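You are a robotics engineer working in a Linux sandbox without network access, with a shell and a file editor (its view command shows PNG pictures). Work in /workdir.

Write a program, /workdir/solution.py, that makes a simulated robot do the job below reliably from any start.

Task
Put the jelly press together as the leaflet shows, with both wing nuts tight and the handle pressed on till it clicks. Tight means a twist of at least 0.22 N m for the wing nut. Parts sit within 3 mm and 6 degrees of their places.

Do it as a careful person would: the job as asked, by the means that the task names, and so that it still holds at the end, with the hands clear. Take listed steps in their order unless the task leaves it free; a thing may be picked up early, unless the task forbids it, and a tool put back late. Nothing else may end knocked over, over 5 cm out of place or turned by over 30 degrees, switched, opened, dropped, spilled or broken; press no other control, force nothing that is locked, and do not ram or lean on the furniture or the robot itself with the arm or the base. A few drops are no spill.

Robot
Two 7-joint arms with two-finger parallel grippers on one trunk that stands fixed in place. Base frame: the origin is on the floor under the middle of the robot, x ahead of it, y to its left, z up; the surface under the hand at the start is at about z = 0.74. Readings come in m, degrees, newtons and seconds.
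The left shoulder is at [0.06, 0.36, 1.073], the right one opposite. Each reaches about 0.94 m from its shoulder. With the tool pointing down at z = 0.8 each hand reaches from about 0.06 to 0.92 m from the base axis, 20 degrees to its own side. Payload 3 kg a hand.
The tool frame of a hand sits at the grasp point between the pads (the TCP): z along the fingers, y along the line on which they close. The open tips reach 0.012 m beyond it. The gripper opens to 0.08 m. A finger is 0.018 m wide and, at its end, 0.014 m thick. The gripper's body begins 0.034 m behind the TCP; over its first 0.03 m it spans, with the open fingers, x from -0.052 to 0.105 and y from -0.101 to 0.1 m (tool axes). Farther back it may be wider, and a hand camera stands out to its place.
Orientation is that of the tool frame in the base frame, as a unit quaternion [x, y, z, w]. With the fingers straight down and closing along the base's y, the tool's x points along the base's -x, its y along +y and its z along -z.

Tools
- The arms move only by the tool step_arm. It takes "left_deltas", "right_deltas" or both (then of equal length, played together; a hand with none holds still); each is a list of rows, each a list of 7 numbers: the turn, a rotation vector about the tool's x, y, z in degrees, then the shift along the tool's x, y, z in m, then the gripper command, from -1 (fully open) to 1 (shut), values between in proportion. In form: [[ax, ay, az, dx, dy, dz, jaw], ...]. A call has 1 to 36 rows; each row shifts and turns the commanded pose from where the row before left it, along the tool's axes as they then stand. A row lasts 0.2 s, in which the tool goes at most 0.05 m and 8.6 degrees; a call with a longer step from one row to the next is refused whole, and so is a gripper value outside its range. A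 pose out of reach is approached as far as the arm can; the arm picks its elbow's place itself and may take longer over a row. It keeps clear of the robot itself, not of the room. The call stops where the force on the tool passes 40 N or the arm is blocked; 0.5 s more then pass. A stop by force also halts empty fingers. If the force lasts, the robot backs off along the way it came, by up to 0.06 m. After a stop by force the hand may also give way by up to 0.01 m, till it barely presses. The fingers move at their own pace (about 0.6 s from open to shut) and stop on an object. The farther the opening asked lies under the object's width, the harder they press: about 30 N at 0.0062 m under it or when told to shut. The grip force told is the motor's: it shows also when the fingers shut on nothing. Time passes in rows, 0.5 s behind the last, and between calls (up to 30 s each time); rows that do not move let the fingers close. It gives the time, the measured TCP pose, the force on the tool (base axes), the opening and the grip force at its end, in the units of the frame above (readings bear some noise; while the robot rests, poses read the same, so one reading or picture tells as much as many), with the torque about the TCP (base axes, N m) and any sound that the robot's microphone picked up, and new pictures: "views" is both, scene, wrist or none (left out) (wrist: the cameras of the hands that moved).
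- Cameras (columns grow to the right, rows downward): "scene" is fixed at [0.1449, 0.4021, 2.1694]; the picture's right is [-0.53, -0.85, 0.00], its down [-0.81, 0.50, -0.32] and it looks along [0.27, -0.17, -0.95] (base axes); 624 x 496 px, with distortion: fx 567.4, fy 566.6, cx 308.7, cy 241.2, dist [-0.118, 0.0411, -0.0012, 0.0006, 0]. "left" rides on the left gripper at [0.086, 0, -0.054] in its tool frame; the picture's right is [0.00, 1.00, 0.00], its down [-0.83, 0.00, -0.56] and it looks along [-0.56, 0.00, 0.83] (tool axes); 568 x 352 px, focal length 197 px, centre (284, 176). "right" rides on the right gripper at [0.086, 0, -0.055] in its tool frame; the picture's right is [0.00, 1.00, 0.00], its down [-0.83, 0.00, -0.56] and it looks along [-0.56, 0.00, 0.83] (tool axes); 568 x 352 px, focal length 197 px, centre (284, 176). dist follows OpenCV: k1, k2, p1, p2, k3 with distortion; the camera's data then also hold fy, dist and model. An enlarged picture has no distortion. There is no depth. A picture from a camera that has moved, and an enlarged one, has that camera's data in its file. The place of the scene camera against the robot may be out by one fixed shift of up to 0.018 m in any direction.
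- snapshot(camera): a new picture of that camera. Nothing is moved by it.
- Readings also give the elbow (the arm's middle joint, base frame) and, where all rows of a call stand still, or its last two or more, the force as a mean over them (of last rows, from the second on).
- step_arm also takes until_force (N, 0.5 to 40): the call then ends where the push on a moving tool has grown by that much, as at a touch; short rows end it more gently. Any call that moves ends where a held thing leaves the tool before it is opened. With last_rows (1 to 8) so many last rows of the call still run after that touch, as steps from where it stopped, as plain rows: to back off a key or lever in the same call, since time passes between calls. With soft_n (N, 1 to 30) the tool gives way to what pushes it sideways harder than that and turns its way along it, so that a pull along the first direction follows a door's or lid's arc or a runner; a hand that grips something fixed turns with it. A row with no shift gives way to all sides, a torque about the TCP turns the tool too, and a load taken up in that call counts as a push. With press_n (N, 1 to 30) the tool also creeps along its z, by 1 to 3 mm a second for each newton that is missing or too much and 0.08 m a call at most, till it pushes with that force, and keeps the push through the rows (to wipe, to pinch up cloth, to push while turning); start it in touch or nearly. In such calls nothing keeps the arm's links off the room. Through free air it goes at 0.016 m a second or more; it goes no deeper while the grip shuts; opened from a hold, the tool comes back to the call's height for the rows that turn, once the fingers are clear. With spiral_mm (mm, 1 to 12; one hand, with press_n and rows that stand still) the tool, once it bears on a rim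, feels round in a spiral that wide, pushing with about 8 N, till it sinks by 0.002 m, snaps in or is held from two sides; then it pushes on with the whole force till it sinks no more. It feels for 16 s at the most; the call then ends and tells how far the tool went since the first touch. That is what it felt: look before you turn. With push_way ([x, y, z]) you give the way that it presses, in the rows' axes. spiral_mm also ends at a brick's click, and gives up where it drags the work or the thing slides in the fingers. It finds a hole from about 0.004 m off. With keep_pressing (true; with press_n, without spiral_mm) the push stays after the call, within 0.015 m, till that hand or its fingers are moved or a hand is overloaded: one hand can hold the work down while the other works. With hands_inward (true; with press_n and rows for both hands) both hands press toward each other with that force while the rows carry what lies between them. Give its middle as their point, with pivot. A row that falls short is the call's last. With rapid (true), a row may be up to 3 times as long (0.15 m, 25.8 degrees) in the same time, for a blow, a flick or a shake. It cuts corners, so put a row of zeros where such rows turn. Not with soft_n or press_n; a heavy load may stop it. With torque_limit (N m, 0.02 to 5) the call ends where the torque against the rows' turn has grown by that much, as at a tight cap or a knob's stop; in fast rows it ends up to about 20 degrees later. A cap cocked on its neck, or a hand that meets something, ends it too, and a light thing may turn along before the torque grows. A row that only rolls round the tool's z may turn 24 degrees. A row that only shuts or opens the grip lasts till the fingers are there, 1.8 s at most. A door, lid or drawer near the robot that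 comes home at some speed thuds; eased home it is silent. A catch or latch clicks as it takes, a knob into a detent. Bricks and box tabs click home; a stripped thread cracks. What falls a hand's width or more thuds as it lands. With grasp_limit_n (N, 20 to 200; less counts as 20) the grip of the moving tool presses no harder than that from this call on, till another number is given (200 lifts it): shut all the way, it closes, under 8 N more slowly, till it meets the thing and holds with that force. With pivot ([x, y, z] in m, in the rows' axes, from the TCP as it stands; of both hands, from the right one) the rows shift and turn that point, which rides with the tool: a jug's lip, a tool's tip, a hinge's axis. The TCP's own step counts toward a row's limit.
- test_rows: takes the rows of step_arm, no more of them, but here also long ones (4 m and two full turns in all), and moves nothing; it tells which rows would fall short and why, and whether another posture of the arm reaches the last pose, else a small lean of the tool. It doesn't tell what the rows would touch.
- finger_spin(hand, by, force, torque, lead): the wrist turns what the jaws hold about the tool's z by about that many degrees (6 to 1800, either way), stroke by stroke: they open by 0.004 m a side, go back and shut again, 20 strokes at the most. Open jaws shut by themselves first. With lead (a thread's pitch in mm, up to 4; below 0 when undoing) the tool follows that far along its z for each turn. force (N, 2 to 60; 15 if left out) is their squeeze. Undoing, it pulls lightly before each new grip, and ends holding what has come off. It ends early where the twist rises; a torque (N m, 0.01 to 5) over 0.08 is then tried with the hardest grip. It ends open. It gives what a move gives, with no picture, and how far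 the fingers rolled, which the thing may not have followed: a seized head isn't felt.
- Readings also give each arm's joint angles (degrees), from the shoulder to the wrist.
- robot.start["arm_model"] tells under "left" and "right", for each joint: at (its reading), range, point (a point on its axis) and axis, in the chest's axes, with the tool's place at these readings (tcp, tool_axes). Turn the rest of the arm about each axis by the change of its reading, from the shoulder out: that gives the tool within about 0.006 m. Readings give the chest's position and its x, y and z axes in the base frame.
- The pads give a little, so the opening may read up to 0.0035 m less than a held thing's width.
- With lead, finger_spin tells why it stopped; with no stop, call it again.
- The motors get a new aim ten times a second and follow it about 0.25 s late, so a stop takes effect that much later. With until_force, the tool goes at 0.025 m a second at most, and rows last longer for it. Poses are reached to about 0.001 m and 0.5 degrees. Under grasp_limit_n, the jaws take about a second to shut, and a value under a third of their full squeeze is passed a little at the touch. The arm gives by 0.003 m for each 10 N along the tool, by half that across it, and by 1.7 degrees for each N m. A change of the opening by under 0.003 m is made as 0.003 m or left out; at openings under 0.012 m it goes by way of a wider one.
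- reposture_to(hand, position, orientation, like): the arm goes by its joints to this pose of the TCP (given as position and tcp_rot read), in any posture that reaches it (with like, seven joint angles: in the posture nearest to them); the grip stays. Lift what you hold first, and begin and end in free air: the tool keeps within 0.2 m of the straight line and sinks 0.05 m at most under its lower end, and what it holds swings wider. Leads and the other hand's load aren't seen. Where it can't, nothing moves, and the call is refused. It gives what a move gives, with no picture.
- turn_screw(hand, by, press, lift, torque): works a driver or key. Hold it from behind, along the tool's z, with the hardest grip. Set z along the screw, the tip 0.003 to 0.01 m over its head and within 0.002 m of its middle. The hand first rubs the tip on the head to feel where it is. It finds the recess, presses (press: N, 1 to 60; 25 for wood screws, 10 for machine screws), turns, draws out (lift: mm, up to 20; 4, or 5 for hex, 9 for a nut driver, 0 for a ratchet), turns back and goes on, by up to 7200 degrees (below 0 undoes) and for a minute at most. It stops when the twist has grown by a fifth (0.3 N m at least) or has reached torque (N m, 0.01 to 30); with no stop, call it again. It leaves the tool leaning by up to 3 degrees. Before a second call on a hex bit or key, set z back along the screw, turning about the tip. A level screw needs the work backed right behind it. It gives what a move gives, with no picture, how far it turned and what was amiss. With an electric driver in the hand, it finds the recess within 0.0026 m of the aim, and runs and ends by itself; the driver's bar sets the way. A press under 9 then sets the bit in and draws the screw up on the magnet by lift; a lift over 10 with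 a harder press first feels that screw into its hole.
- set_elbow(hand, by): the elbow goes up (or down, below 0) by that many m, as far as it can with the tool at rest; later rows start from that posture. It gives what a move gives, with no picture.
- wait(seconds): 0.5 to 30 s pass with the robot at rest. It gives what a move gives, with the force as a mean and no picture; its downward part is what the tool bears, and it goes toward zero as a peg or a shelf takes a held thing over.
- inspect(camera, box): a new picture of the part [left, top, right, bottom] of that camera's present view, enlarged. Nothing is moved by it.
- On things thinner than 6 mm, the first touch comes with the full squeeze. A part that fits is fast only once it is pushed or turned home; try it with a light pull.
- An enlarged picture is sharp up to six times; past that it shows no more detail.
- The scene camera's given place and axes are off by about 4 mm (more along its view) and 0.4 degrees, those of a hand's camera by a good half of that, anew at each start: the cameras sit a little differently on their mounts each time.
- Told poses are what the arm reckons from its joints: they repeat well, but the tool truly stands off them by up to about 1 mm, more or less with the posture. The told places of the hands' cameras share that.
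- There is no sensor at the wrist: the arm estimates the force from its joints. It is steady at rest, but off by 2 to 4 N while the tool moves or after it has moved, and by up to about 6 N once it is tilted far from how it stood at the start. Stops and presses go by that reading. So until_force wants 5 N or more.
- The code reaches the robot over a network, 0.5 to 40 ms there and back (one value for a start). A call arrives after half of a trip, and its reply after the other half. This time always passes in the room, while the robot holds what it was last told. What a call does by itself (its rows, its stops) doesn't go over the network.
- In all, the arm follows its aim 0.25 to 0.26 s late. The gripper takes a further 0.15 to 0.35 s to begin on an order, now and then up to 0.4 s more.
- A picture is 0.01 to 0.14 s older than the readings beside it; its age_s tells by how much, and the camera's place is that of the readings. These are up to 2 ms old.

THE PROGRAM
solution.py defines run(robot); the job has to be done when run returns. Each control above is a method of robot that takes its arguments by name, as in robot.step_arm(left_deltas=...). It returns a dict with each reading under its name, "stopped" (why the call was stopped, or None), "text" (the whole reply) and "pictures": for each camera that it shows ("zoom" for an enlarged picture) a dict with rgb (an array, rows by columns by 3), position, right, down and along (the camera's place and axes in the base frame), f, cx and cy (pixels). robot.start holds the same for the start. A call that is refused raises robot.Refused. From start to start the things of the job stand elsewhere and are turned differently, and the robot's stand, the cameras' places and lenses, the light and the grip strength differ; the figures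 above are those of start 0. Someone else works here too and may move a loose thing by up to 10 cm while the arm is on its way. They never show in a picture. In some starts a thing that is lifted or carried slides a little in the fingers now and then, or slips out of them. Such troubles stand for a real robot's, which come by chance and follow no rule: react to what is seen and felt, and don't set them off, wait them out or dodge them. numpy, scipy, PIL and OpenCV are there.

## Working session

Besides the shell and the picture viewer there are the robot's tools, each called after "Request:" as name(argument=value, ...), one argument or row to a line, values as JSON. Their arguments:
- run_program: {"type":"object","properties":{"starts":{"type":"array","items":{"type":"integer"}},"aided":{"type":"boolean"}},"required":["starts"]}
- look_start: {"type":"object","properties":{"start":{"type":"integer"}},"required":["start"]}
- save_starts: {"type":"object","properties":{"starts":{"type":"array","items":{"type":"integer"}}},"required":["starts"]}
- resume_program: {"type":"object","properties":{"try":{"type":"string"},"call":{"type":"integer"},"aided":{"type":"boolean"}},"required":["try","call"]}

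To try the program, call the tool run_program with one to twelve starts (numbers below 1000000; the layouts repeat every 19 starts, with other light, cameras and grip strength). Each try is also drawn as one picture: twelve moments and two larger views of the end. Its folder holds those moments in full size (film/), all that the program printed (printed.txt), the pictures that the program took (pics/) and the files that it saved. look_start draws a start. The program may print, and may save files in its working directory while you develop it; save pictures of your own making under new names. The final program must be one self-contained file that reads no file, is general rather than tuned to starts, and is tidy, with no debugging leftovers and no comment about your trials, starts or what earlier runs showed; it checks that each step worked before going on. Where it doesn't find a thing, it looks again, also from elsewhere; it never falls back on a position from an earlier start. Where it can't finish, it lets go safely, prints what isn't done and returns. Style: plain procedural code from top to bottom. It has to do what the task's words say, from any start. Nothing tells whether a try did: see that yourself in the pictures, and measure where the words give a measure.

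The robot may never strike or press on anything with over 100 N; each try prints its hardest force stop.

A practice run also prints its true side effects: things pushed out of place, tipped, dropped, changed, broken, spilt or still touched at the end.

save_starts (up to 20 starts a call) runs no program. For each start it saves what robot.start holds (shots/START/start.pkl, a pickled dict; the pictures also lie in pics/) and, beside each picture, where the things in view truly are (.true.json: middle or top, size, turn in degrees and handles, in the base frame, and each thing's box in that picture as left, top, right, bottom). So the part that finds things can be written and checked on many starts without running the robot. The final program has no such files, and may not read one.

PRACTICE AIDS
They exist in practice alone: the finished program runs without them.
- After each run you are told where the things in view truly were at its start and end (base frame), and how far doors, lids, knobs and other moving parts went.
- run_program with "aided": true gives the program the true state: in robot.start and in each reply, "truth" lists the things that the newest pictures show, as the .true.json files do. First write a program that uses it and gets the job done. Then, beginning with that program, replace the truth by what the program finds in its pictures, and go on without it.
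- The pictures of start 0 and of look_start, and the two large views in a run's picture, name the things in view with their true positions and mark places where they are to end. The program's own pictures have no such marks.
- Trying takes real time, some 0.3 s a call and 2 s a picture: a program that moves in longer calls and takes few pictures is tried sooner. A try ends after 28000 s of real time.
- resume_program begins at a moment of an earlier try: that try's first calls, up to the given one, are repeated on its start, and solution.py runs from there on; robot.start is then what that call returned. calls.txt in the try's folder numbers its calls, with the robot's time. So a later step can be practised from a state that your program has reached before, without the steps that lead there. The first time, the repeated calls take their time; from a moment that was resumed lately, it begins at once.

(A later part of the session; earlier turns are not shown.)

```bash
cd /workdir; cat parts/d_see.py parts/e_find.py
```

```text
# ---------------------------------------------------------------- fitting shapes to pictures

def make_view(picture, mount, tool, width):
    camera = frame(picture["position"], np.c_[picture["right"], picture["down"], picture["along"]]) @ mount
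    hand = hand_shape(width)
    return SimpleNamespace(rgb=picture["rgb"], smooth=cv2.GaussianBlur(picture["rgb"].astype(np.float32), (0, 0), 0.8),
                           camera=camera, eye=camera[:3, 3], focus=picture["f"], size=np.array(picture["rgb"].shape[1::-1]),
                           centre=np.array([picture["cx"], picture["cy"]]) - 0.5, hand=apply(tool, hand.points)[hand.faces])


def project(view, points):
    """Pixels of points, and their depths."""
    seen = (points - view.eye) @ view.camera[:3, :3]
    return seen[..., :2] / np.maximum(seen[..., 2:], 0.005) * view.focus + view.centre, seen[..., 2]


def in_picture(view, pixels, border=3):
    return ((pixels > border) & (pixels < view.size - 1 - border)).all(-1)


def triangles(things):
    return np.vstack([apply(thing.pose, thing.shape.points)[thing.shape.faces] for thing in things] + [np.zeros((0, 3, 3))])


def hidden(view, points, cover):
    """Which points lie behind some of the triangles."""
    if not len(points):
        return np.zeros(0, bool)
    pixels, corners = project(view, points)[0], project(view, cover)[0]
    cover = cover[((corners.max(1) > pixels.min(0)) & (corners.min(1) < pixels.max(0))).all(1)] - view.eye
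    weights = np.linalg.inv(cover[np.linalg.det(cover) < -1e-13]).astype(np.float32)
    rays = points - view.eye
    rays = (rays * (1 - 0.0004 / np.linalg.norm(rays, axis=1, keepdims=True))).astype(np.float32)
    a, b, c = (rays @ weights[:, :, k].T for k in range(3))
    return ((a > 0) & (b > 0) & (c > 0) & (a + b + c > 1)).any(1)


def points_along(view, lines, spacing):
    """Points on lines, some pixels apart in the picture, and the lines' normals there."""
    ends, depths = project(view, lines)
    good = (depths > 0.02).all(1)
    lines, ends = lines[good], ends[good]
    steps = ends[:, 1] - ends[:, 0]
    lengths = np.linalg.norm(steps, axis=1)
    marks = np.r_[0, np.cumsum(lengths)]
    places = np.arange(spacing / 2, marks[-1], spacing)
    k = np.searchsorted(marks, places) - 1
    points = lines[k, 0] + (lines[k, 1] - lines[k, 0]) * ((places - marks[k]) / lengths[k])[:, None]
    good = in_picture(view, project(view, points)[0])
    return points[good], (steps[k, ::-1] * [1, -1] / lengths[k, None])[good]


def edge_points(view, shape, pose, cover, spacing=4):
    """Points on the outline and the creases of a shape that nothing hides."""
    corners = apply(pose, shape.points)
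    facing = np.sum((apply(inverse(pose), view.eye) - shape.points[shape.faces[:, 0]]) * shape.normals, 1) > 0
    one, other = facing[shape.beside].T
    points, normals = points_along(view, corners[shape.edges[(one != other) | (one & shape.sharp)]], spacing)
    free = ~hidden(view, points, np.vstack([corners[shape.faces[facing]], view.hand, cover]))
    return points[free], normals[free]


def edges_across(view, pixels, normals, reach):
    """Offsets and strengths of the picture's edges along the normals."""
    offsets = np.arange(-reach - 1, reach + 1.01, 0.5)
    line = pixels[:, None] + offsets[:, None] * normals[:, None]
    profile = np.mean([cv2.remap(view.smooth, (line + aside * normals[:, None, ::-1] * [-1, 1]).astype(np.float32), None,
                                 cv2.INTER_LINEAR, borderMode=cv2.BORDER_REPLICATE) for aside in (-1.5, 0, 1.5)], 0)
    slope = np.linalg.norm(profile[:, 2:] - profile[:, :-2], axis=2)
    before, here, after = slope[:, :-2], slope[:, 1:-1], slope[:, 2:]
    peak = (here > before) & (here >= after)
    offsets = offsets[2:-2] + 0.25 * (before - after) / np.minimum(before - 2 * here + after, -1e-6)
    return np.where(peak, offsets, 0), np.where(peak, np.clip((here - 2) / 15, 0, 1), 0)


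def align(views, outline, pose, spread, blurs):
    """Moves a pose till the points that outline(view, pose) gives lie on edges of the pictures.

    spread: six columns of shifts and turns in the base axes by which it may be out.
    blurs: the reach in pixels, round by round. Gives the pose and the share of the points that found an edge."""
    first, moved, support = pose, np.zeros(6), 0.0
    for blur in blurs:
        rates, offsets, strengths = [], [], []
        for view in views:
            points, normals = outline(view, pose)
            if len(points) < 8:
                continue
            pixels, depths = project(view, points)
            slant = -np.sum(normals * (pixels - view.centre), 1)
            gradient = np.c_[normals * view.focus, slant] / depths[:, None] @ view.camera[:3, :3].T
            rates.append(np.c_[gradient, np.radians(np.cross(points - pose[:3, 3], gradient))] @ spread)
            found = edges_across(view, pixels, normals, max(3, 3 * blur))
            offsets.append(found[0])
            strengths.append(found[1])
        if not rates:
            return first, 0.0
        rates, offsets, strengths, step = np.vstack(rates), np.vstack(offsets), np.vstack(strengths), np.zeros(6)
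        for _ in range(8):
            votes = strengths * np.exp(-0.5 * ((offsets - (rates @ step)[:, None]) / blur) ** 2)
            total = votes.sum(1)
            weighted = rates.T * total / (total + 0.15) / (6 * blur ** 2)
            step = np.linalg.solve(weighted @ rates + np.eye(6), weighted @ ((votes * offsets).sum(1) / (total + 1e-9)) - moved)
        moved += step
        support = np.mean(total > 0.15)
        twist = spread @ moved
        pose = shift(*(first[:3, 3] + twist[:3])) @ turn(*twist[3:]) @ frame((0, 0, 0), first[:3, :3])
    return pose, support


def fit(views, shape, pose, cover, spread, error, pivot=None):
    """Fits a shape whose outline may be out by about error (m). The spread is in the axes of the pivot, if there is one."""
    pivot = shift(*pose[:3, 3]) if pivot is None else pivot
    rigid = inverse(pivot) @ pose
    scale = max(view.focus / np.linalg.norm(pose[:3, 3] - view.eye) for view in views)
    blurs = np.geomspace(np.clip(error * scale, 2, 24), 1, 7)
    pivot, support = align(views, lambda view, at: edge_points(view, shape, at @ rigid, cover), pivot,
                           np.kron(np.eye(2), pivot[:3, :3]) * spread, [*blurs, 1])
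    return pivot @ rigid, support


def camera_mount(view, tool):
    """How a hand's camera sits off its told place, from where it sees the open pads."""
    lines = apply(tool, pad_lines())
    points, normals = points_along(view, lines, 3)
    middles = apply(tool, np.sign(apply(inverse(tool), points)[:, 1:2]) * [0, 0.044, 0] + [0.002, 0, -0.001])
    outward = 3 * normals * np.sign(np.sum((project(view, points)[0] - project(view, middles)[0]) * normals, 1))[:, None]
    offsets = np.mgrid[-7:7.1:0.5, -7:7.1:0.5, -6:6.1:1.5].reshape(3, -1).T * MM
    pixels = project(view, points + (offsets @ view.camera[:3, :3].T)[:, None])[0]
    shade = np.log(view.smooth.mean(2) + 10)
    outside, inside = (cv2.remap(shade, np.float32(pixels + way * outward), None, cv2.INTER_LINEAR) for way in (1, -1))
    rough = view.camera @ shift(*offsets[np.argmax((outside - inside).mean(1))])
    seen = apply(inverse(view.camera), lines)
    pose, support = align([view], lambda _, at: points_along(view, apply(at, seen), 2), rough,
                          np.diag([0.002] * 3 + [0.02] * 3), [2, 1.5, 1, 1])
    return inverse(pose) @ view.camera, support


# ---------------------------------------------------------------- finding things by their colours

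# Logarithms against the table top's colour (red over green, blue over green, brightness): in shade, in light, scatter.
COLOURS = {"table": ((0.02, -0.07, -0.65), (-0.02, 0.03, 0.25), 0.03),
           "green": ((-0.30, -0.06, -1.20), (-0.50, -0.04, -0.55), 0.10),
           "grey": ((-0.05, 0.09, -1.00), (-0.04, 0.14, 0.15), 0.04),
           "paper": ((-0.04, 0.08, -0.05), (-0.04, 0.13, 0.40), 0.035),
           "blue": ((-0.40, 0.60, -0.70), (-0.09, 0.26, -0.40), 0.07),
           "wood": ((0.26, -0.38, -0.90), (0.11, -0.17, 0.10), 0.05),
           "black": ((0.02, -0.04, -1.90), (0.01, -0.04, -0.90), 0.07),
           "brown": ((0.30, -0.21, -1.30), (0.25, -0.14, -0.40), 0.05),
           "brass": ((0.24, -0.85, -1.20), (0.10, -0.42, -0.30), 0.08),
           "red": ((0.85, 0.01, -0.80), (0.40, 0.00, -0.45), 0.08)}


def on_level(view, pixels, height):
    """Where the rays through some pixels meet a level plane."""
    rays = np.c_[(np.reshape(pixels, (-1, 2)) - view.centre) / view.focus, np.ones(np.size(pixels) // 2)] @ view.camera[:3, :3].T
    return view.eye + rays * (height - view.eye[2]) / np.minimum(rays[:, 2:], -0.05)


def table_colour(view):
    """The commonest colour of what lies ahead of the robot at the table's height."""
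    grid = np.mgrid[0.45:0.8:0.01, -0.5:0.5:0.01].reshape(2, -1).T
    pixels = project(view, np.c_[grid, np.full(len(grid), TABLE)])[0]
    columns, rows = pixels[in_picture(view, pixels)].astype(int).T
    return np.median(view.smooth[rows, columns], 0)


def colour_odds(view, white):
    """For each colour, how likely each pixel shows it."""
    logs = np.log((view.rgb + np.float32(20)) / (white + 20))
    tones = np.dstack([logs[..., 0] - logs[..., 1], logs[..., 2] - logs[..., 1], logs.mean(2) / 4])
    odds = {}
    for name, (shade, light, scatter) in COLOURS.items():
        shade, light = np.float32([shade, light]) * np.float32([1, 1, 0.25])
        share = np.clip((tones - shade) @ (light - shade) / np.sum((light - shade) ** 2), 0, 1)
        odds[name] = np.exp(-0.5 * np.sum((tones - shade - share[..., None] * (light - shade)) ** 2, 2) / scatter ** 2)
    total = sum(odds.values()) + 0.02
    return {name: odd / total for name, odd in odds.items()}


def table_outline(view):
    """Corners of the stretch of table top that a picture shows."""
    mask = cv2.morphologyEx(np.uint8(view.odds["table"] + view.odds["paper"] > 0.7), cv2.MORPH_OPEN, np.ones((7, 7)))
    patches = cv2.findContours(mask, cv2.RETR_EXTERNAL, cv2.CHAIN_APPROX_NONE)[0]
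    corners = on_level(view, max(patches, key=cv2.contourArea), TABLE)[:, :2]
    near = corners[corners[:, 0] < 0.9]
    return np.vstack([near, near * [0, 1] + [1.1, 0]])


def paint(view, cover, values=None):
    """A picture of triangles with their values, the near ones on top."""
    canvas = np.zeros(view.size[::-1], np.uint8)
    pixels, depths = project(view, cover)
    shown = np.nonzero((np.linalg.det(cover - view.eye) < 0) & (depths > 0.005).all(1))[0]
    corners = np.round(pixels * 16).astype(np.int32)
    for k in shown[np.argsort(-depths[shown].mean(1))]:
        cv2.fillConvexPoly(canvas, corners[k], 1 if values is None else int(values[k]), cv2.LINE_8, 4)
    return canvas


def patch_and_border(view, shape, pose, colour):
    """The pixels that a shape's colour should fill, and a band round them."""
    patch = paint(view, apply(pose, shape.points)[shape.faces], shape.colours == colour)
    return patch > 0, cv2.dilate(patch, np.ones((9, 9))) > patch


def likeness(view, shape, pose, colour, cover):
    """How much more of its colour the picture has on a shape than beside it, and the share of it that is in sight."""
    patch, border = patch_and_border(view, shape, pose, colour)
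    if not patch.any():
        return 0.0, 0.0
    sight = in_picture(view, project(view, apply(pose, shape.points))[0]).mean()
    nearer = np.linalg.norm(cover.mean(1) - view.eye, axis=1) < np.linalg.norm(pose[:3, 3] - view.eye)
    free = paint(view, np.vstack([cover[nearer], view.hand])) == 0
    odds = view.odds[colour]
    inside, beside = (odds[mask & free].sum() / ((mask & free).sum() + 1) for mask in (patch, border))
    return inside - beside, sight * (patch & free).sum() / patch.sum()


def slide(view, odds, shape, colour, pose, reach):
    """Slides a shape over the table by up to reach pixels to where it matches its colour best. Gives score and pose."""
    patch, border = patch_and_border(view, shape, pose, colour)
    if not patch.any():
        return 0.0, pose
    left, top, width, height = cv2.boundingRect(border.astype(np.uint8))
    kernel = np.float32(patch / patch.sum() - border / (border.sum() + 1))[top:top + height, left:left + width]
    window = np.pad(odds, reach, constant_values=0.3)[top:top + height + 2 * reach, left:left + width + 2 * reach]
    _, score, _, best = cv2.minMaxLoc(cv2.matchTemplate(window, kernel, cv2.TM_CCORR))
    middle = np.array([left + width / 2, top + height / 2])
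    before, after = on_level(view, [middle, middle + best - reach], apply(pose, shape.points)[:, 2].mean())
    return score, shift(*(after - before)) @ pose


def guesses(view, odds, shape, kind):
    """Scores and poses of the ways in which a shape could lie on the table to give the patches of its colour."""
    mask = cv2.morphologyEx((odds > 0.4).astype(np.uint8), cv2.MORPH_CLOSE, np.ones((5, 5)))
    _, _, stats, centres = cv2.connectedComponentsWithStats(mask)
    keyed = shape.colours == kind.colour
    middle = np.average(shape.points[shape.faces[keyed]].mean(1), 0, shape.areas[keyed])
    found = []
    for blob in 1 + np.argsort(-stats[1:, cv2.CC_STAT_AREA])[:4]:
        for rest, yaws in kind.rests:
            poses = [turn(z=yaw) @ rest for yaw in yaws]
            poses = [shift(*(on_level(view, centres[blob], TABLE + apply(pose, middle)[2])[0] - apply(pose, middle))) @ pose
                     for pose in poses]
            if 0 < patch_and_border(view, shape, poses[0], kind.colour)[0].sum() < 6 * stats[blob, cv2.CC_STAT_AREA]:
                reach = int(np.clip(stats[blob, 2:4].max() / 2, 6, 60))
                found += [slide(view, odds, shape, kind.colour, pose, reach) for pose in poses]
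    found = sorted(found, key=lambda guess: -guess[0])[:8]
    for _ in range(2):
        found = [slide(view, odds, shape, kind.colour, pose, 15) for _, pose in found]
    return sorted(found, key=lambda guess: -guess[0])[:3]


def leaflet_guesses(views):
    """The poses at which the leaflet's front would have the most paper inside its rim and the least outside."""
    grid = np.mgrid[0.6:1.1:0.012, -0.6:0.7:0.015, -32:33:4].reshape(3, -1).T
    poses = np.tile(np.eye(4), (len(grid), 1, 1))
    poses[:, :3, :3] = Rotation.from_euler("z", grid[:, 2], degrees=True).as_matrix()
    poses[:, :3, 3] = ring_at(grid[:, :2], TABLE)
    scores = np.zeros(len(grid))
    for inset in (0.008, -0.008):
        rim = [(y, inset) for y in np.linspace(-0.19, 0.19, 12)]
        rim += [(side * (0.21 - inset), up) for side in (-1, 1) for up in np.linspace(0.02, 0.2, 6)]
        points = carried(poses, np.array([(0.475 * up, y, 0.88 * max(up, 0)) for y, up in rim]))
        for view in views:
            columns, rows = np.clip(project(view, points)[0].round().astype(int), 0, view.size - 1).T
            scores += np.sign(inset) * cv2.blur(view.odds["paper"], (3, 3))[rows, columns].mean(0)
    return list(poses[np.argsort(-scores)[:4]])


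def judge(views, shape, kind, pose, cover, errors=(0.006, 0.002)):
    """Fits a thing that rests near a pose. Its score adds up how well its edges and its colour match the pictures."""
    for error in errors:
        pose, support = fit(views, shape, pose, cover, [0.02, 0.02, *kind.play, 10], error)
    scores, sights = np.array([likeness(view, shape, pose, kind.colour, cover) for view in views]).T
    return pose, support + scores @ sights / (sights.sum() + 0.05)


def search(views, shape, kind, cover, outline, hunches=()):
    """The pose that fits the pictures best, on the table apart from the other things or near a hunch, and its score."""
    found = []
    for view in views:
        room = np.zeros(view.size[::-1], np.uint8)
        corners, depths = project(view, ring_at(outline, TABLE))
        cv2.fillConvexPoly(room, cv2.convexHull(corners.astype(np.int32)), 1)
        odds = view.odds[kind.colour] * (room if (depths > 0.05).all() else 1)
        known = cv2.dilate(paint(view, np.vstack([cover, view.hand])), np.ones((5, 5)))
        found += guesses(view, np.float32(np.where(known, 0.3, odds)), shape, kind)
    poses = [*hunches] + [pose for _, pose in sorted(found, key=lambda guess: -guess[0])[:6]]
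    return max([(None, 0.0)] + [judge(views, shape, kind, pose, cover) for pose in poses], key=lambda result: result[1])
```

```bash
cd /workdir; cat parts/f_kinds.py parts/g_room.py parts/h_move.py
```

```text
# ---------------------------------------------------------------- the kinds of things, and how to hold them

X, Y, Z = np.eye(3)


def leans(most, least=0):
    return [lean for lean in range(-most, most + 1, 15) if abs(lean) >= least]


def pinches(point, up, closing, width, cover, angles, gap=6, cost=0, lying=0, final=True, nudge=(0, 0, 0)):
    """Grasps of a point (mm) from the side called up, leaning by some angles about the line on which the fingers close.

    The fingers' ends pass the point by cover, and stand off by gap a side before they shut.
    lying: what the grasp costs more unless the thing is upright. final: whether it will do for fitting the thing.
    nudge: a way in which the fingers slide till their edges bear on the thing."""
    grasps = []
    for lean in angles:
        behind = 12 * math.cos(math.radians(lean)) + 9 * abs(math.sin(math.radians(lean))) - cover
        pose = frame((point + behind * up) * MM, np.c_[np.cross(up, closing), closing, -up]) @ turn(y=lean)
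        grasps.append(SimpleNamespace(pose=pose, width=width * MM, opening=(width + 2 * gap) * MM, cost=cost + (lean / 40) ** 2,
                                      lying=lying, final=final, nudge=np.array(nudge)))
    return grasps


def pan_grasps():
    """By the spout, with the fingers' edges against the wall, which keeps the heavy pan from drooping."""
    grasps = []
    for lean in leans(30):
        out = 73.8 + 9 * math.cos(math.radians(lean)) + 12 * abs(math.sin(math.radians(lean)))
        for way, cost in ((X, 3), (-X, 0)):  # the first way round, the pan hides all else from the camera
            grasps += pinches((0, -out, 12), Z, way, 26.4, 8, [lean], cost=cost + abs(lean) / 8, nudge=Y)
    return grasps


def beam_grasps():
    """By the square head or the boss. By the spindle's foot or beside the boss only to bring it nearer."""
    grasps = pinches((0, 0, 58), Z, X, 9, 4, leans(75), lying=20) + pinches((0, 0, 58), Z, Y, 9, 4, leans(45), cost=2, lying=20)
    grasps += pinches((0, 0, 22), Z, X, 28, 5.5, leans(90, 30), cost=1, nudge=-Z / 2)
    grasps += pinches((0, 0, -9), -Z, X, 12.7, 6, leans(90, 45), cost=2, final=False)
    return grasps + [grasp for x in (-28, 28) for way in (Z, -Z)
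                     for grasp in pinches((x, 0, 8), Y, way, 16, 8, leans(30), cost=4, final=False)]


def nut_grasps():
    """By the wing tips from the top. A lying one by the wing tips or end to end."""
    grasps = pinches((0, 0, 15), Z, X, 41.6, 5, [0])
    for side in (Y, -Y):
        grasps += pinches((0, 0, 15), side, X, 41.6, 7, (-50, -40, -25, 0, 25, 40, 50), cost=1, final=False)
        grasps += pinches((0, 0, 8), side, Z, 16, 6.5, leans(45), gap=9, cost=4, final=False)
    return grasps


def handle_grasps():
    """By the hub. By the bar only to bring it nearer."""
    grasps = []
    for angle in (0, -25, 25):
        grasps += pinches((0, 0, 18), Z, apply(turn(z=angle), Y), 28, 10, leans(45), cost=abs(angle) / 15)
        for way in (Y, -Y):
            grasps += pinches((44, 0, 20), *apply(turn(x=angle), [Z, way]), 12.8, 7, leans(45), gap=8, cost=2, final=False)
    return grasps


def make_kind(name, shape, colour, rests, grasps=(), twins=2, fit=(0, 0, 0), play=(0.0005, 0.1, 0.1)):
    """rests: how it can lie, and at which turns to look for it. twins: in how many turns about its z it looks alike.

    fit: how far (mm) over its seat it begins to go in, is let go, and is held for a look.
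    play: how far its height and its tilts may be off those of a rest."""
    return SimpleNamespace(name=name, shape=shape, colour=colour, rests=rests, grasps=grasps, play=play, fit=np.array(fit) * MM,
                           twins=np.array([turn(z=360 * k / twins) for k in range(twins)]))


def make_kinds():
    level, half, whole = np.eye(4), range(0, 180, 10), range(0, 360, 10)

    def aside(height, angle=90):
        return shift(z=height * MM) @ turn(x=angle)

    kinds = [make_kind("leaflet", leaflet_shape(), "paper", []),
             make_kind("base", base_shape(), "green", [(level, whole)]),
             make_kind("rack", rack_shape(), "wood", [(level, half)]),
             make_kind("rest", rest_shape(), "wood", [(level, half)]),
             make_kind("cup", cup_shape(), "blue", [(level, [0]), (aside(27), whole)],
                       pinches((0, 0, 36), Z, X, 54, 10, leans(90)), 24, (6, 0, 30)),
             make_kind("pan", pan_shape(), "grey", [(level, whole)], pan_grasps(), 1, (11, 9, 25)),
             make_kind("stave", stave_shape(), "wood", [(shift(z=0.0068) @ turn(y=90), whole), (aside(14.5), whole)],
                       pinches((0, 0, 75), Z, X, 8, 7, leans(90), gap=5)
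                       + pinches((0, 0, 75), Z, Y, 29, 7, leans(90), gap=5, cost=0.5), 2, (11, 0, 25)),
             make_kind("hoop", hoop_shape(), "black", [(level, range(0, 45, 9))],
                       [grasp for way in (X, -X) for grasp in pinches((53.1, 0, 13), Z, way, 3, 3.5, leans(45), gap=4)], 8, (20, 12, 35)),
             make_kind("ram", ram_shape(), "brown", [(level, [0]), (aside(37, 108), whole)],
                       pinches((0, 0, 88), Z, X, 24, 9, leans(90)), 24, (84, 0, 100)),
             make_kind("beam", beam_shape(), "green",
                       [(aside(17), whole), (shift(z=0.018), half), (shift(z=0.030), half), (shift(z=0.019) @ turn(y=10), whole)],
                       beam_grasps(), 2, (26, 0, 40), (0.004, 5, 5)),
             make_kind("nut", nut_shape(), "brass", [(level, half), (aside(9), whole)], nut_grasps(), 2, (10, 4, 25)),
             make_kind("handle", handle_shape(), "red", [(level, half)], handle_grasps(), 2, (14, 0, 30))]
    return {kind.name: kind for kind in kinds}


# ---------------------------------------------------------------- keeping clear of things

CELL = 0.002
MAP_CORNER = np.array([-0.1, -1.0])


def box_points(low, high, spacing):
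    """Points all over the faces of a box (mm)."""
    lines = [np.linspace(a, b, math.ceil((b - a) / spacing) + 1) for a, b in zip(low, high)]
    points = np.stack(np.meshgrid(*lines), -1).reshape(-1, 3)
    return points[((points == low) | (points == high)).any(1)] * MM


BODY = np.vstack([box_points(low, high, 14) for low, high in (
    ((-23, -102, -62), (23, 102, -34)), ((-33, -102, -105), (33, 102, -62)), ((-53, -14, -85), (-23, 14, -47)),
    ((75, -13, -78), (111, 13, -45)), ((33, -13, -115), (100, 13, -65)), ((-48, -48, -200), (48, 48, -105)))])


def finger_points(opening):
    inner = opening / 2 / MM
    points = np.vstack([box_points((-x, inner + near, back), (x, inner + far, front), 6)
                        for x, near, far, back, front in ((9.5, 0, 14.5, -7, 12), (11, 2, 21, -18, -7), (13, 6, 28, -34, -18))])
    return np.vstack([points, points * [1, -1, 1]])


def height_maps(job, without=None):
    """How high the table, the things on it and the arms' feet reach, with all of them widened by some mm."""
    heights = np.full((1000, 750), TABLE, np.float32)
    cover = triangles([thing for thing in job.things if thing is not without and thing.pose is not None])
    corners = np.round((cover[..., :2] - MAP_CORNER) / CELL * 16).astype(np.int32)
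    tops = cover[..., 2].max(1)
    for k in np.argsort(tops):
        cv2.fillConvexPoly(heights, corners[k], float(tops[k]), cv2.LINE_8, 4)
    for arm in job.arms:
        cv2.circle(heights, ((arm.shoulder[:2] - MAP_CORNER) / CELL).astype(int).tolist(), 45, 1.2, -1)
    maps = {}
    for before, margin in zip((0, 2, 4, 6, 20, 40), (2, 4, 6, 20, 40, 64)):
        size = margin - before + 1
        heights = maps[margin] = cv2.dilate(heights, cv2.getStructuringElement(cv2.MORPH_ELLIPSE, (size, size)))
    return maps


def headroom(heights, points):
    """How far the lowest of each row of points is over a height map."""
    cells = np.clip(np.round((points[..., :2] - MAP_CORNER) / CELL).astype(int), 0, np.array(heights.shape[::-1]) - 1)
    return (points[..., 2] - heights[cells[..., 1], cells[..., 0]]).min(-1)


def arm_room(maps, arm, angles):
    """How far the wrist and the forearm are over everything."""
    tools, joints, _ = chain(arm, angles)
    shares = np.linspace(0, 1, 6)[:, None]
    forearm = joints[:, None, 5] * (1 - shares) + joints[:, None, 3] * shares
    return headroom(maps[64], np.concatenate([forearm, carried(tools, np.array([[0, 0, -0.2]]))], 1)) - 0.07


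def bulk(arm):
    """Points on the hand and on what it holds, in the tool frame."""
    points = [BODY, finger_points(0.04 * (1 - arm.jaw))]
    if arm.load:
        corners = arm.load.kind.shape.points / MM
        points.append(apply(arm.grip, box_points(corners.min(0), corners.max(0), 20)))
    return np.vstack(points)


def raised(pose, points, level):
    """A pose lifted till all its points are over a level."""
    return shift(z=max(0, level - apply(pose, points)[:, 2].min())) @ pose


def route(job, arm, goal):
    """The joint angles of stops on a way through free air, from straight over the hand to straight over a goal."""
    maps, points, here = height_maps(job, arm.load), bulk(arm), tool_pose(job, arm)
    levels = np.arange(0.86, 1.11, 0.03)
    seeds = job.now[arm.side + "_joint angles"], solve(arm, goal[None])[0][0]
    ends = []
    for pose, seed in zip((here, goal), seeds):
        angles, reached = solve(arm, np.array([raised(pose, points, level) for level in levels]), [seed] * len(levels))
        ends.append(angles[reached])
    pairs = sorted(np.ndindex(len(ends[0]), len(ends[1])), key=lambda pair: sum(pair) + max(pair))
    for detour in (False, True):
        for first, last in pairs:
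            stops = [ends[0][first], (ends[0][first] + ends[1][last]) / 2, ends[1][last]]
            if detour:
                middle = raised(chain(arm, stops[1][None])[0][0], points, 1.1)
                out = middle[:2, 3] - arm.shoulder[:2]
                middle[:2, 3] = arm.shoulder[:2] + 0.5 * out / np.linalg.norm(out)
                stops[1] = solve(arm, middle[None], stops[1][None])[0][0]
            path = np.vstack([np.linspace(a, b, 2 + int(np.abs(a - b).max() / 2)) for a, b in zip(stops, stops[1:])])
            swept = carried(chain(arm, path)[0], points)
            if swept[..., 2].min() > 0.85 and min(headroom(maps[20], swept).min(), arm_room(maps, arm, path).min()) > 0.015:
                return stops if detour or np.abs(stops[0] - stops[2])[:6].max() > 45 else stops[::2]
    raise Setback(f"the {arm.side} arm has no free way")


# ---------------------------------------------------------------- moving

class Setback(Exception):
    """Something didn't work and has to be looked at again."""


def tool_pose(job, arm):
    return frame(job.now[arm.side + "_position"], Rotation.from_quat(job.now[arm.side + "_tcp_rot"]).as_matrix())


def opening(job, arm):
    return job.now[arm.side + "_width"]


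def command(job, arm, control, **arguments):
    """Calls a control that moves an arm, and keeps track of what its hand holds."""
    try:
        job.now.update(control(**arguments))
    except job.robot.Refused as refusal:
        raise Setback(f"a move was refused: {refusal}")
    trace(job, arm, control, arguments)  #DEV
    if arm.load:
        arm.load.pose = tool_pose(job, arm) @ arm.grip
        if opening(job, arm) < max(arm.span - 0.005, arm.span * 0.4):
            lost, arm.load, arm.aim = arm.load, None, None
            lost.pose, lost.found = None, False
            raise Setback(f"the {lost.kind.name} slipped out of the fingers")
    return job.now["stopped"]


def play(job, arm, rows, **options):
    return command(job, arm, job.robot.step_arm, **{arm.side + "_deltas": rows}, views="none", **options)


def slide_to(job, arm, goal, step=0.03, **options):
    """Moves the tool straight to a pose. Gives the reason if it was stopped."""
    here = tool_pose(job, arm)
    if arm.aim is not None:  # rows go on from the last aim, round which the readings scatter
        here = arm.aim @ to_pose(to_twist(inverse(arm.aim) @ here) / 3)
    way = to_twist(inverse(here) @ goal)
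    count = min(36, math.ceil(max(np.linalg.norm(way[:3]) / step, np.linalg.norm(way[3:]) / 7, 1)))
    rows = [[*way[3:] / count, *apply(turn(*-way[3:] * k / count), way[:3] / count), arm.jaw] for k in range(count)]
    stop = play(job, arm, np.array(rows).tolist(), **options)
    arm.aim = None if stop or apart(tool_pose(job, arm), goal)[0] > 0.004 else goal
    return stop


def go_to(job, arm, goal, step=0.03, **options):
    if slide_to(job, arm, goal, step, **options) or apart(tool_pose(job, arm), goal)[0] > 0.008:
        raise Setback(f"the {arm.side} hand didn't get through")


def rise(job, arm, height, step=0.02):
    go_to(job, arm, shift(z=height) @ tool_pose(job, arm), step)


def wrist_angle(job, arm):
    """How far the last joint is from the middle of its range, counted about the tool's z."""
    return (job.now[arm.side + "_joint angles"][6] - arm.limits[6].mean()) * round(arm.axes[6] @ arm.tool[:3, 2])


def roll(job, arm, angle, step=20, **options):
    """Turns the tool about its z. Gives the reason if it was stopped."""
    count = math.ceil(abs(angle) / step + 0.001)
    stop = play(job, arm, [[0, 0, angle / count, 0, 0, 0, arm.jaw]] * count, **options)
    arm.aim = None if stop or arm.aim is None else arm.aim @ turn(z=angle)
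    return stop


def set_jaws(job, arm, width):
    arm.jaw = float(np.clip(1 - width / 0.04, -1, 1))
    play(job, arm, [[0, 0, 0, 0, 0, 0, arm.jaw]])


def swing_to(job, arm, angles):
    pose, arm.aim = chain(arm, angles[None])[0][0], None
    if command(job, arm, job.robot.reposture_to, hand=arm.side, position=pose[:3, 3].tolist(), like=angles.tolist(),
               orientation=Rotation.from_matrix(pose[:3, :3]).as_quat().tolist()):
        raise Setback(f"the {arm.side} arm was stopped on its way")


def travel(job, arm, goal, down=True):
    """Goes up, across and down to a pose, with the other arm out of the way."""
    for other in job.arms:
        if other is not arm and apart(tool_pose(job, other), other.park)[0] > 0.03:
            travel_alone(job, other, other.park, True)
    travel_alone(job, arm, goal, down)


def travel_alone(job, arm, goal, down):
    first, *stops = route(job, arm, goal)
    height = chain(arm, first[None])[0][0, 2, 3] - tool_pose(job, arm)[2, 3]
    if height > 0.004:
        rise(job, arm, height)
    for angles in stops:
        swing_to(job, arm, angles)
    if down and apart(tool_pose(job, arm), goal)[0] > 0.004:
        go_to(job, arm, goal)
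```

```bash
cd /workdir; cat parts/i_look.py parts/j_plan.py
```

```text
# ---------------------------------------------------------------- looking

SURE, SURE_CLOSE = 1.12, 0.95  # the scores from which a thing counts as seen, from afar and in an enlarged picture
RACK_SEATS = [shift(x, y, 0.018) for y in (-0.093, -0.031, 0.031, 0.093) for x in (-0.03, 0.03)]
VANTAGES = [[(0.39, 0.36, 1.19, 0), (0.42, 0.02, 1.19, 0)],
            [(0.55, 0.45, 1.17, -40), (0.58, 0.12, 1.17, 30)],
            [(0.36, 0.56, 1.17, 0), (0.62, 0.30, 1.15, -85)]]


def make_things():
    """A thing that sits in another has that one as its host, and a seat in the host's frame."""
    kinds = make_kinds()
    things = [SimpleNamespace(kind=kinds[name], shape=kinds[name].shape, pose=None, found=False, host=None, seat=None)
              for name in ["base", "leaflet", "rack", "pan", "beam", "rest", "ram", "hoop", "cup", "handle", "nut", "nut"]
              + ["stave"] * 8]
    for stave, seat in zip(things[-8:], RACK_SEATS):
        stave.host, stave.seat = things[2], seat
    return things


def named(job, *names):
    return [thing for thing in job.things if thing.kind.name in names]


def group(job, host):
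    return [host] + [thing for thing in job.things if thing.host is host]


def joined(things):
    """One shape of things of a group, in the frame of their host."""
    return mesh(*[(apply(np.eye(4) if thing.host is None else thing.seat, thing.shape.points), thing.shape.faces,
                   thing.shape.colours) for thing in things])


def note(job, host, pose):
    """Notes where a thing is, with all that sits in it."""
    for thing in group(job, host):
        thing.pose, thing.found = pose if thing is host else pose @ thing.seat, True


def cover_of(job, but):
    return triangles([thing for thing in job.things if thing.found and not any(thing is other for other in but)])


def corners_of(things):
    return np.vstack([apply(thing.pose, thing.shape.points) for thing in things])


def look(job, arm, points=None, margin=0.012):
    """A picture by a hand's camera, enlarged round some points if they are given."""
    tool = tool_pose(job, arm)
    if points is None:
        picture = job.robot.snapshot(camera=arm.side)["pictures"][arm.side]
    else:
        lens = arm.lens
        pixels, depths = project(lens, apply(inverse(tool @ lens.camera @ arm.mount @ inverse(lens.camera)), points))
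        low, high = np.clip([pixels.min(0), pixels.max(0)], 0, lens.size)
        half = lens.size / 2 * np.clip(np.max((high - low + 2 * margin * lens.focus / depths.mean()) / lens.size), 0.17, 1)
        middle = np.clip((low + high) / 2, half, lens.size - half)
        picture = job.robot.inspect(camera=arm.side, box=np.r_[middle - half, middle + half].round(1).tolist())["pictures"]["zoom"]
    view = make_view(picture, arm.mount, tool, opening(job, arm))
    keep(job, arm, picture, view)  #DEV
    if arm.white is None:
        arm.white = table_colour(view)
    view.odds = colour_odds(view, arm.white)
    return view


def calibrate(job, arm):
    """Finds a camera's true place on its hand."""
    tool = tool_pose(job, arm)
    mount, support = camera_mount(look(job, arm, apply(tool, pad_lines().reshape(-1, 3)), 0.02), tool)
    say(arm.side, "mount", mount[:3, 3] * 1000, support)  #DEV
    arm.mount = arm.mount @ mount
    arm.calibrated = support > 0.85


def hunches(job, views, thing):
    if thing.kind.name == "leaflet":
        return leaflet_guesses(views)
    beam, = named(job, "beam")
    if thing.kind.name == "rest" and beam.found:
        return [shift(*beam.pose[:2, 3], TABLE) @ turn(z=heading(beam.pose[:, 0]))]
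    return [] if thing.pose is None else [thing.pose]


def locate(job, views):
    """Checks that the things are where they were, and searches for the others."""
    hosts = [thing for thing in job.things if thing.host is None and not any(arm.load is thing for arm in job.arms)]
    for thing in [thing for thing in hosts if thing.found]:
        members = group(job, thing)
        pose, score = judge(views, joined(members), thing.kind, thing.pose, cover_of(job, members))
        if score < SURE:
            for member in members:
                member.found = False
        elif apart(pose, thing.pose)[0] > 0.003:
            note(job, thing, pose)
    for thing in [thing for thing in hosts if not thing.found]:
        pose, score = search(views, joined(group(job, thing)), thing.kind, cover_of(job, []), job.outline, hunches(job, views, thing))
        say("search", thing.kind.name, score, pose)  #DEV
        if score > (SURE if thing.kind.grasps else 0.8):
            note(job, thing, pose)


def survey(job, wanted):
    """Looks over the table from more and more places till the wanted things are found."""
    views = []
    for places in VANTAGES:
        for arm in [arm for arm in job.arms if not arm.load]:
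            set_jaws(job, arm, 0.08)
            for x, y, z, yaw in places:
                travel(job, arm, shift(x, y * arm.sign, z) @ turn(z=yaw * arm.sign) @ DOWN)
                if not arm.calibrated:
                    calibrate(job, arm)
                views.append(look(job, arm))
        if job.outline is None:
            job.outline = cv2.convexHull(np.float32(np.vstack([table_outline(view) for view in views])))[:, 0]
        locate(job, views)
        sketch(job, views, "survey")  #DEV
        if all(thing.found for thing in wanted):
            return


def look_at(job, arm, thing):
    """Finds a thing exactly from close by."""
    host = thing.host or thing
    members = group(job, host)
    shape, cover = joined(members), cover_of(job, members)
    view = look(job, arm, corners_of(members), 0.02)
    pose, score = judge([view], shape, host.kind, host.pose, cover)
    say("look_at", thing.kind.name, score, delta(host.pose, pose))  #DEV
    if score < SURE or thing.kind.name == "nut":
        pose, score = search([view], shape, host.kind, cover, job.outline, [pose])
        say("  again", score, delta(host.pose, pose))  #DEV
    if score < SURE_CLOSE:
        view = look(job, arm)
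        pose, score = search([view], shape, host.kind, cover, job.outline)
        say("  wide", score, pose)  #DEV
    if score < SURE_CLOSE:
        raise Setback(f"the {thing.kind.name} isn't where it was")
    note(job, host, pose)
    if thing.host:
        thing.pose, support = fit([view], thing.shape, thing.pose, cover_of(job, [thing]), [0.001, 0.001, 0.0003, 0.3, 0.3, 1], 0.001)
        say("  own", support, delta(host.pose @ thing.seat, thing.pose))  #DEV
        if support < 0.5:
            thing.host, thing.pose, thing.found = None, None, False
            raise Setback(f"the {thing.kind.name} isn't in the {host.kind.name}")
    sketch(job, [view], "look_" + thing.kind.name)  #DEV


# ---------------------------------------------------------------- choosing arms and grasps

CARRY_COST = 6


def make_place(host, seat, guides=(), kind=None):
    """Where a thing is to go: a seat in a host's frame and the things that guide it in, or a pose on the table."""
    depth, drop, rise = kind.fit if kind else (0.0, 0.0, 0.03)
    slack = 0.008 if kind and kind.name == "handle" else 0.003
    return SimpleNamespace(host=host, seat=seat, guides=guides, depth=depth, drop=drop, rise=rise, slack=slack)


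def pose_of(place):
    return place.seat if place.host is None else place.host.pose @ place.seat


def grasp_costs(job, maps, kind, grasps, poses):
    """What it costs each arm to hold a thing with each grasp at rows of poses, and which pose of a row is cheapest.

    Both by row, arm and grasp."""
    tools = np.array([poses @ grasp.pose for grasp in grasps])
    costs = np.full((len(job.arms), *tools.shape[:3]), np.inf)
    own = np.full(tools.shape[:3], np.inf)
    slants = np.degrees(np.arccos(np.clip(np.sum(poses[..., :3, 2] * poses[:, :1, :3, 2], -1), -1, 1)))
    for k, grasp in enumerate(grasps):
        usable = (tools[k, ..., 2, 2] < 0.1) & (np.abs(tools[k, ..., 2, 1]) < 0.45)
        fingers, body = carried(tools[k][usable], finger_points(grasp.opening)), carried(tools[k][usable], BODY)
        free = (headroom(maps[2], fingers) > 0.001) & (headroom(maps[4], body) > 0.003)
        tight = 2.0 * (headroom(maps[6], fingers) < 0.001) + 1.5 * (headroom(maps[20], body) < 0.005)
        own[k][usable] = np.where(free, tight, np.inf)
        own[k] += grasp.cost + grasp.lying * (poses[..., 2, 2] < 0.7) + slants / 10 + 2 * (1 + tools[k, ..., 2, 2])
    low = tools[np.isfinite(own)]
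    high = low.copy()
    high[:, 2, 3] = np.where(low[:, 2, 3] > 0.81, np.maximum(low[:, 2, 3] + kind.fit[2] + 0.025, 1.02), 0.92)
    for k, arm in enumerate(job.arms if len(low) else ()):
        angles, reached = solve(arm, low)
        lifted, cleared = solve(arm, high, angles)
        spare = np.minimum(np.minimum(angles, lifted) - arm.limits[:, 0], arm.limits[:, 1] - np.maximum(angles, lifted)).min(1)
        strain = np.maximum(0, 20 - spare) / 10 + np.linalg.norm(low[:, :2, 3] - arm.shoulder[:2] - [0.45, 0], axis=1)
        strain += np.abs(angles[:, 6]) / 400
        costs[k][np.isfinite(own)] = np.where(reached & cleared & (arm_room(maps, arm, angles) > 0), strain, np.inf)
    costs = (costs + own).transpose(2, 0, 1, 3)
    return costs.min(3), costs.argmin(3)


def free_spots(job, maps, kind):
    """Bare spots of the table where a thing can be put down, to the left, ahead and to the right."""
    bare = np.zeros(maps[2].shape, np.uint8)
    cv2.fillConvexPoly(bare, ((job.outline - MAP_CORNER) / CELL).astype(np.int32), 1)
    room = cv2.distanceTransform(bare & (maps[2] < TABLE + 0.001), cv2.DIST_L2, 3) * CELL
    room -= np.linalg.norm(kind.shape.points[:, :2], axis=1).max()
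    y, x = np.indices(room.shape) * CELL + MAP_CORNER[::-1, None, None]
    spots = []
    for side in (0.33, 0, -0.33):
        best = np.argmax(np.minimum(room, 0.1) - 0.25 * np.hypot(x - 0.5, y - side) - (room < 0.02))
        spots.append((x.flat[best], y.flat[best]))
    return spots


def relay_places(job, maps, thing):
    """Places where a thing can wait to be taken with another grasp or by the other arm."""
    kind = thing.kind
    if kind.name == "stave":
        rack, = named(job, "rack")
        empty = [seat for seat in RACK_SEATS if not any(other.seat is seat and other.host is rack for other in job.things)]
        places = [make_place(rack, seat, ("rack",), kind) for seat in empty]
    else:
        places = []
    for rest, yaws in kind.rests[:2]:
        places += [make_place(None, shift(x, y, TABLE) @ turn(z=yaw) @ rest)
                   for x, y in free_spots(job, maps, kind) for yaw in yaws[::3]]
    return places


def landings(kind, pose):
    """The poses in which a thing may be let go on the table. A nut rights itself from a slant."""
    slants = (0, 15, -15, 25, -25) if kind.name == "nut" else (0,)
    poses = np.array([pose @ twin @ turn(x=slant) for slant in slants for twin in kind.twins])
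    poses[:, 2, 3] += apply(pose, kind.shape.points)[:, 2].min() - carried(poses, kind.shape.points)[..., 2].min(1)
    return poses


def plan(job, thing, place):
    """The first carry on the cheapest way of a thing to its place, with up to two halts. With no place, to any halt."""
    kind, maps = thing.kind, height_maps(job, thing)
    holder = next((arm for arm in job.arms if arm.load is thing), None)
    grasps = kind.grasps + ([SimpleNamespace(**{**vars(holder.grasp), "pose": inverse(holder.grip)})] if holder else [])
    ends = np.array([thing.pose @ kind.twins, (shift(z=place.drop) @ pose_of(place) if place else thing.pose) @ kind.twins])
    (source, target), (source_twin, target_twin) = grasp_costs(job, maps, kind, grasps, ends)
    target[:, [not (place and grasp.final) for grasp in grasps]] = np.inf
    if holder:
        source[:] = np.inf
        source[[arm is holder for arm in job.arms], -1] = 0
    places, totals, poses, choices = [place], (source + target)[None], ends[1:], target_twin[None]
    if totals.min() > CARRY_COST + 3:
        halts = relay_places(job, maps, thing)
        arrivals = np.array([landings(kind, pose_of(halt)) for halt in halts])
        arrive, arrive_twin = grasp_costs(job, maps, kind, grasps, arrivals)
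        leave = grasp_costs(job, maps, kind, grasps, arrivals[:, :len(kind.twins)])[0]
        onward = (leave + target).min((1, 2)) + CARRY_COST
        onward = np.minimum(onward, ((leave[:, None] + arrive).min((2, 3)) + onward + CARRY_COST).min(1))
        places, poses, choices = places + halts, [*poses, *arrivals], np.vstack([choices, arrive_twin])
        totals = np.vstack([totals, source + arrive + (onward[:, None, None] if place else 0)])
    where, who, how = np.unravel_index(np.argmin(totals), totals.shape)
    if totals.min() == np.inf:
        return SimpleNamespace(cost=np.inf)
    return SimpleNamespace(cost=totals.min(), thing=thing, arm=job.arms[who], grasp=grasps[how], place=places[where],
                           start=ends[0][source_twin[who, how]] @ grasps[how].pose,
                           twin=inverse(shift(z=places[where].drop) @ pose_of(places[where])) @ poses[where][choices[where, who, how]])
```

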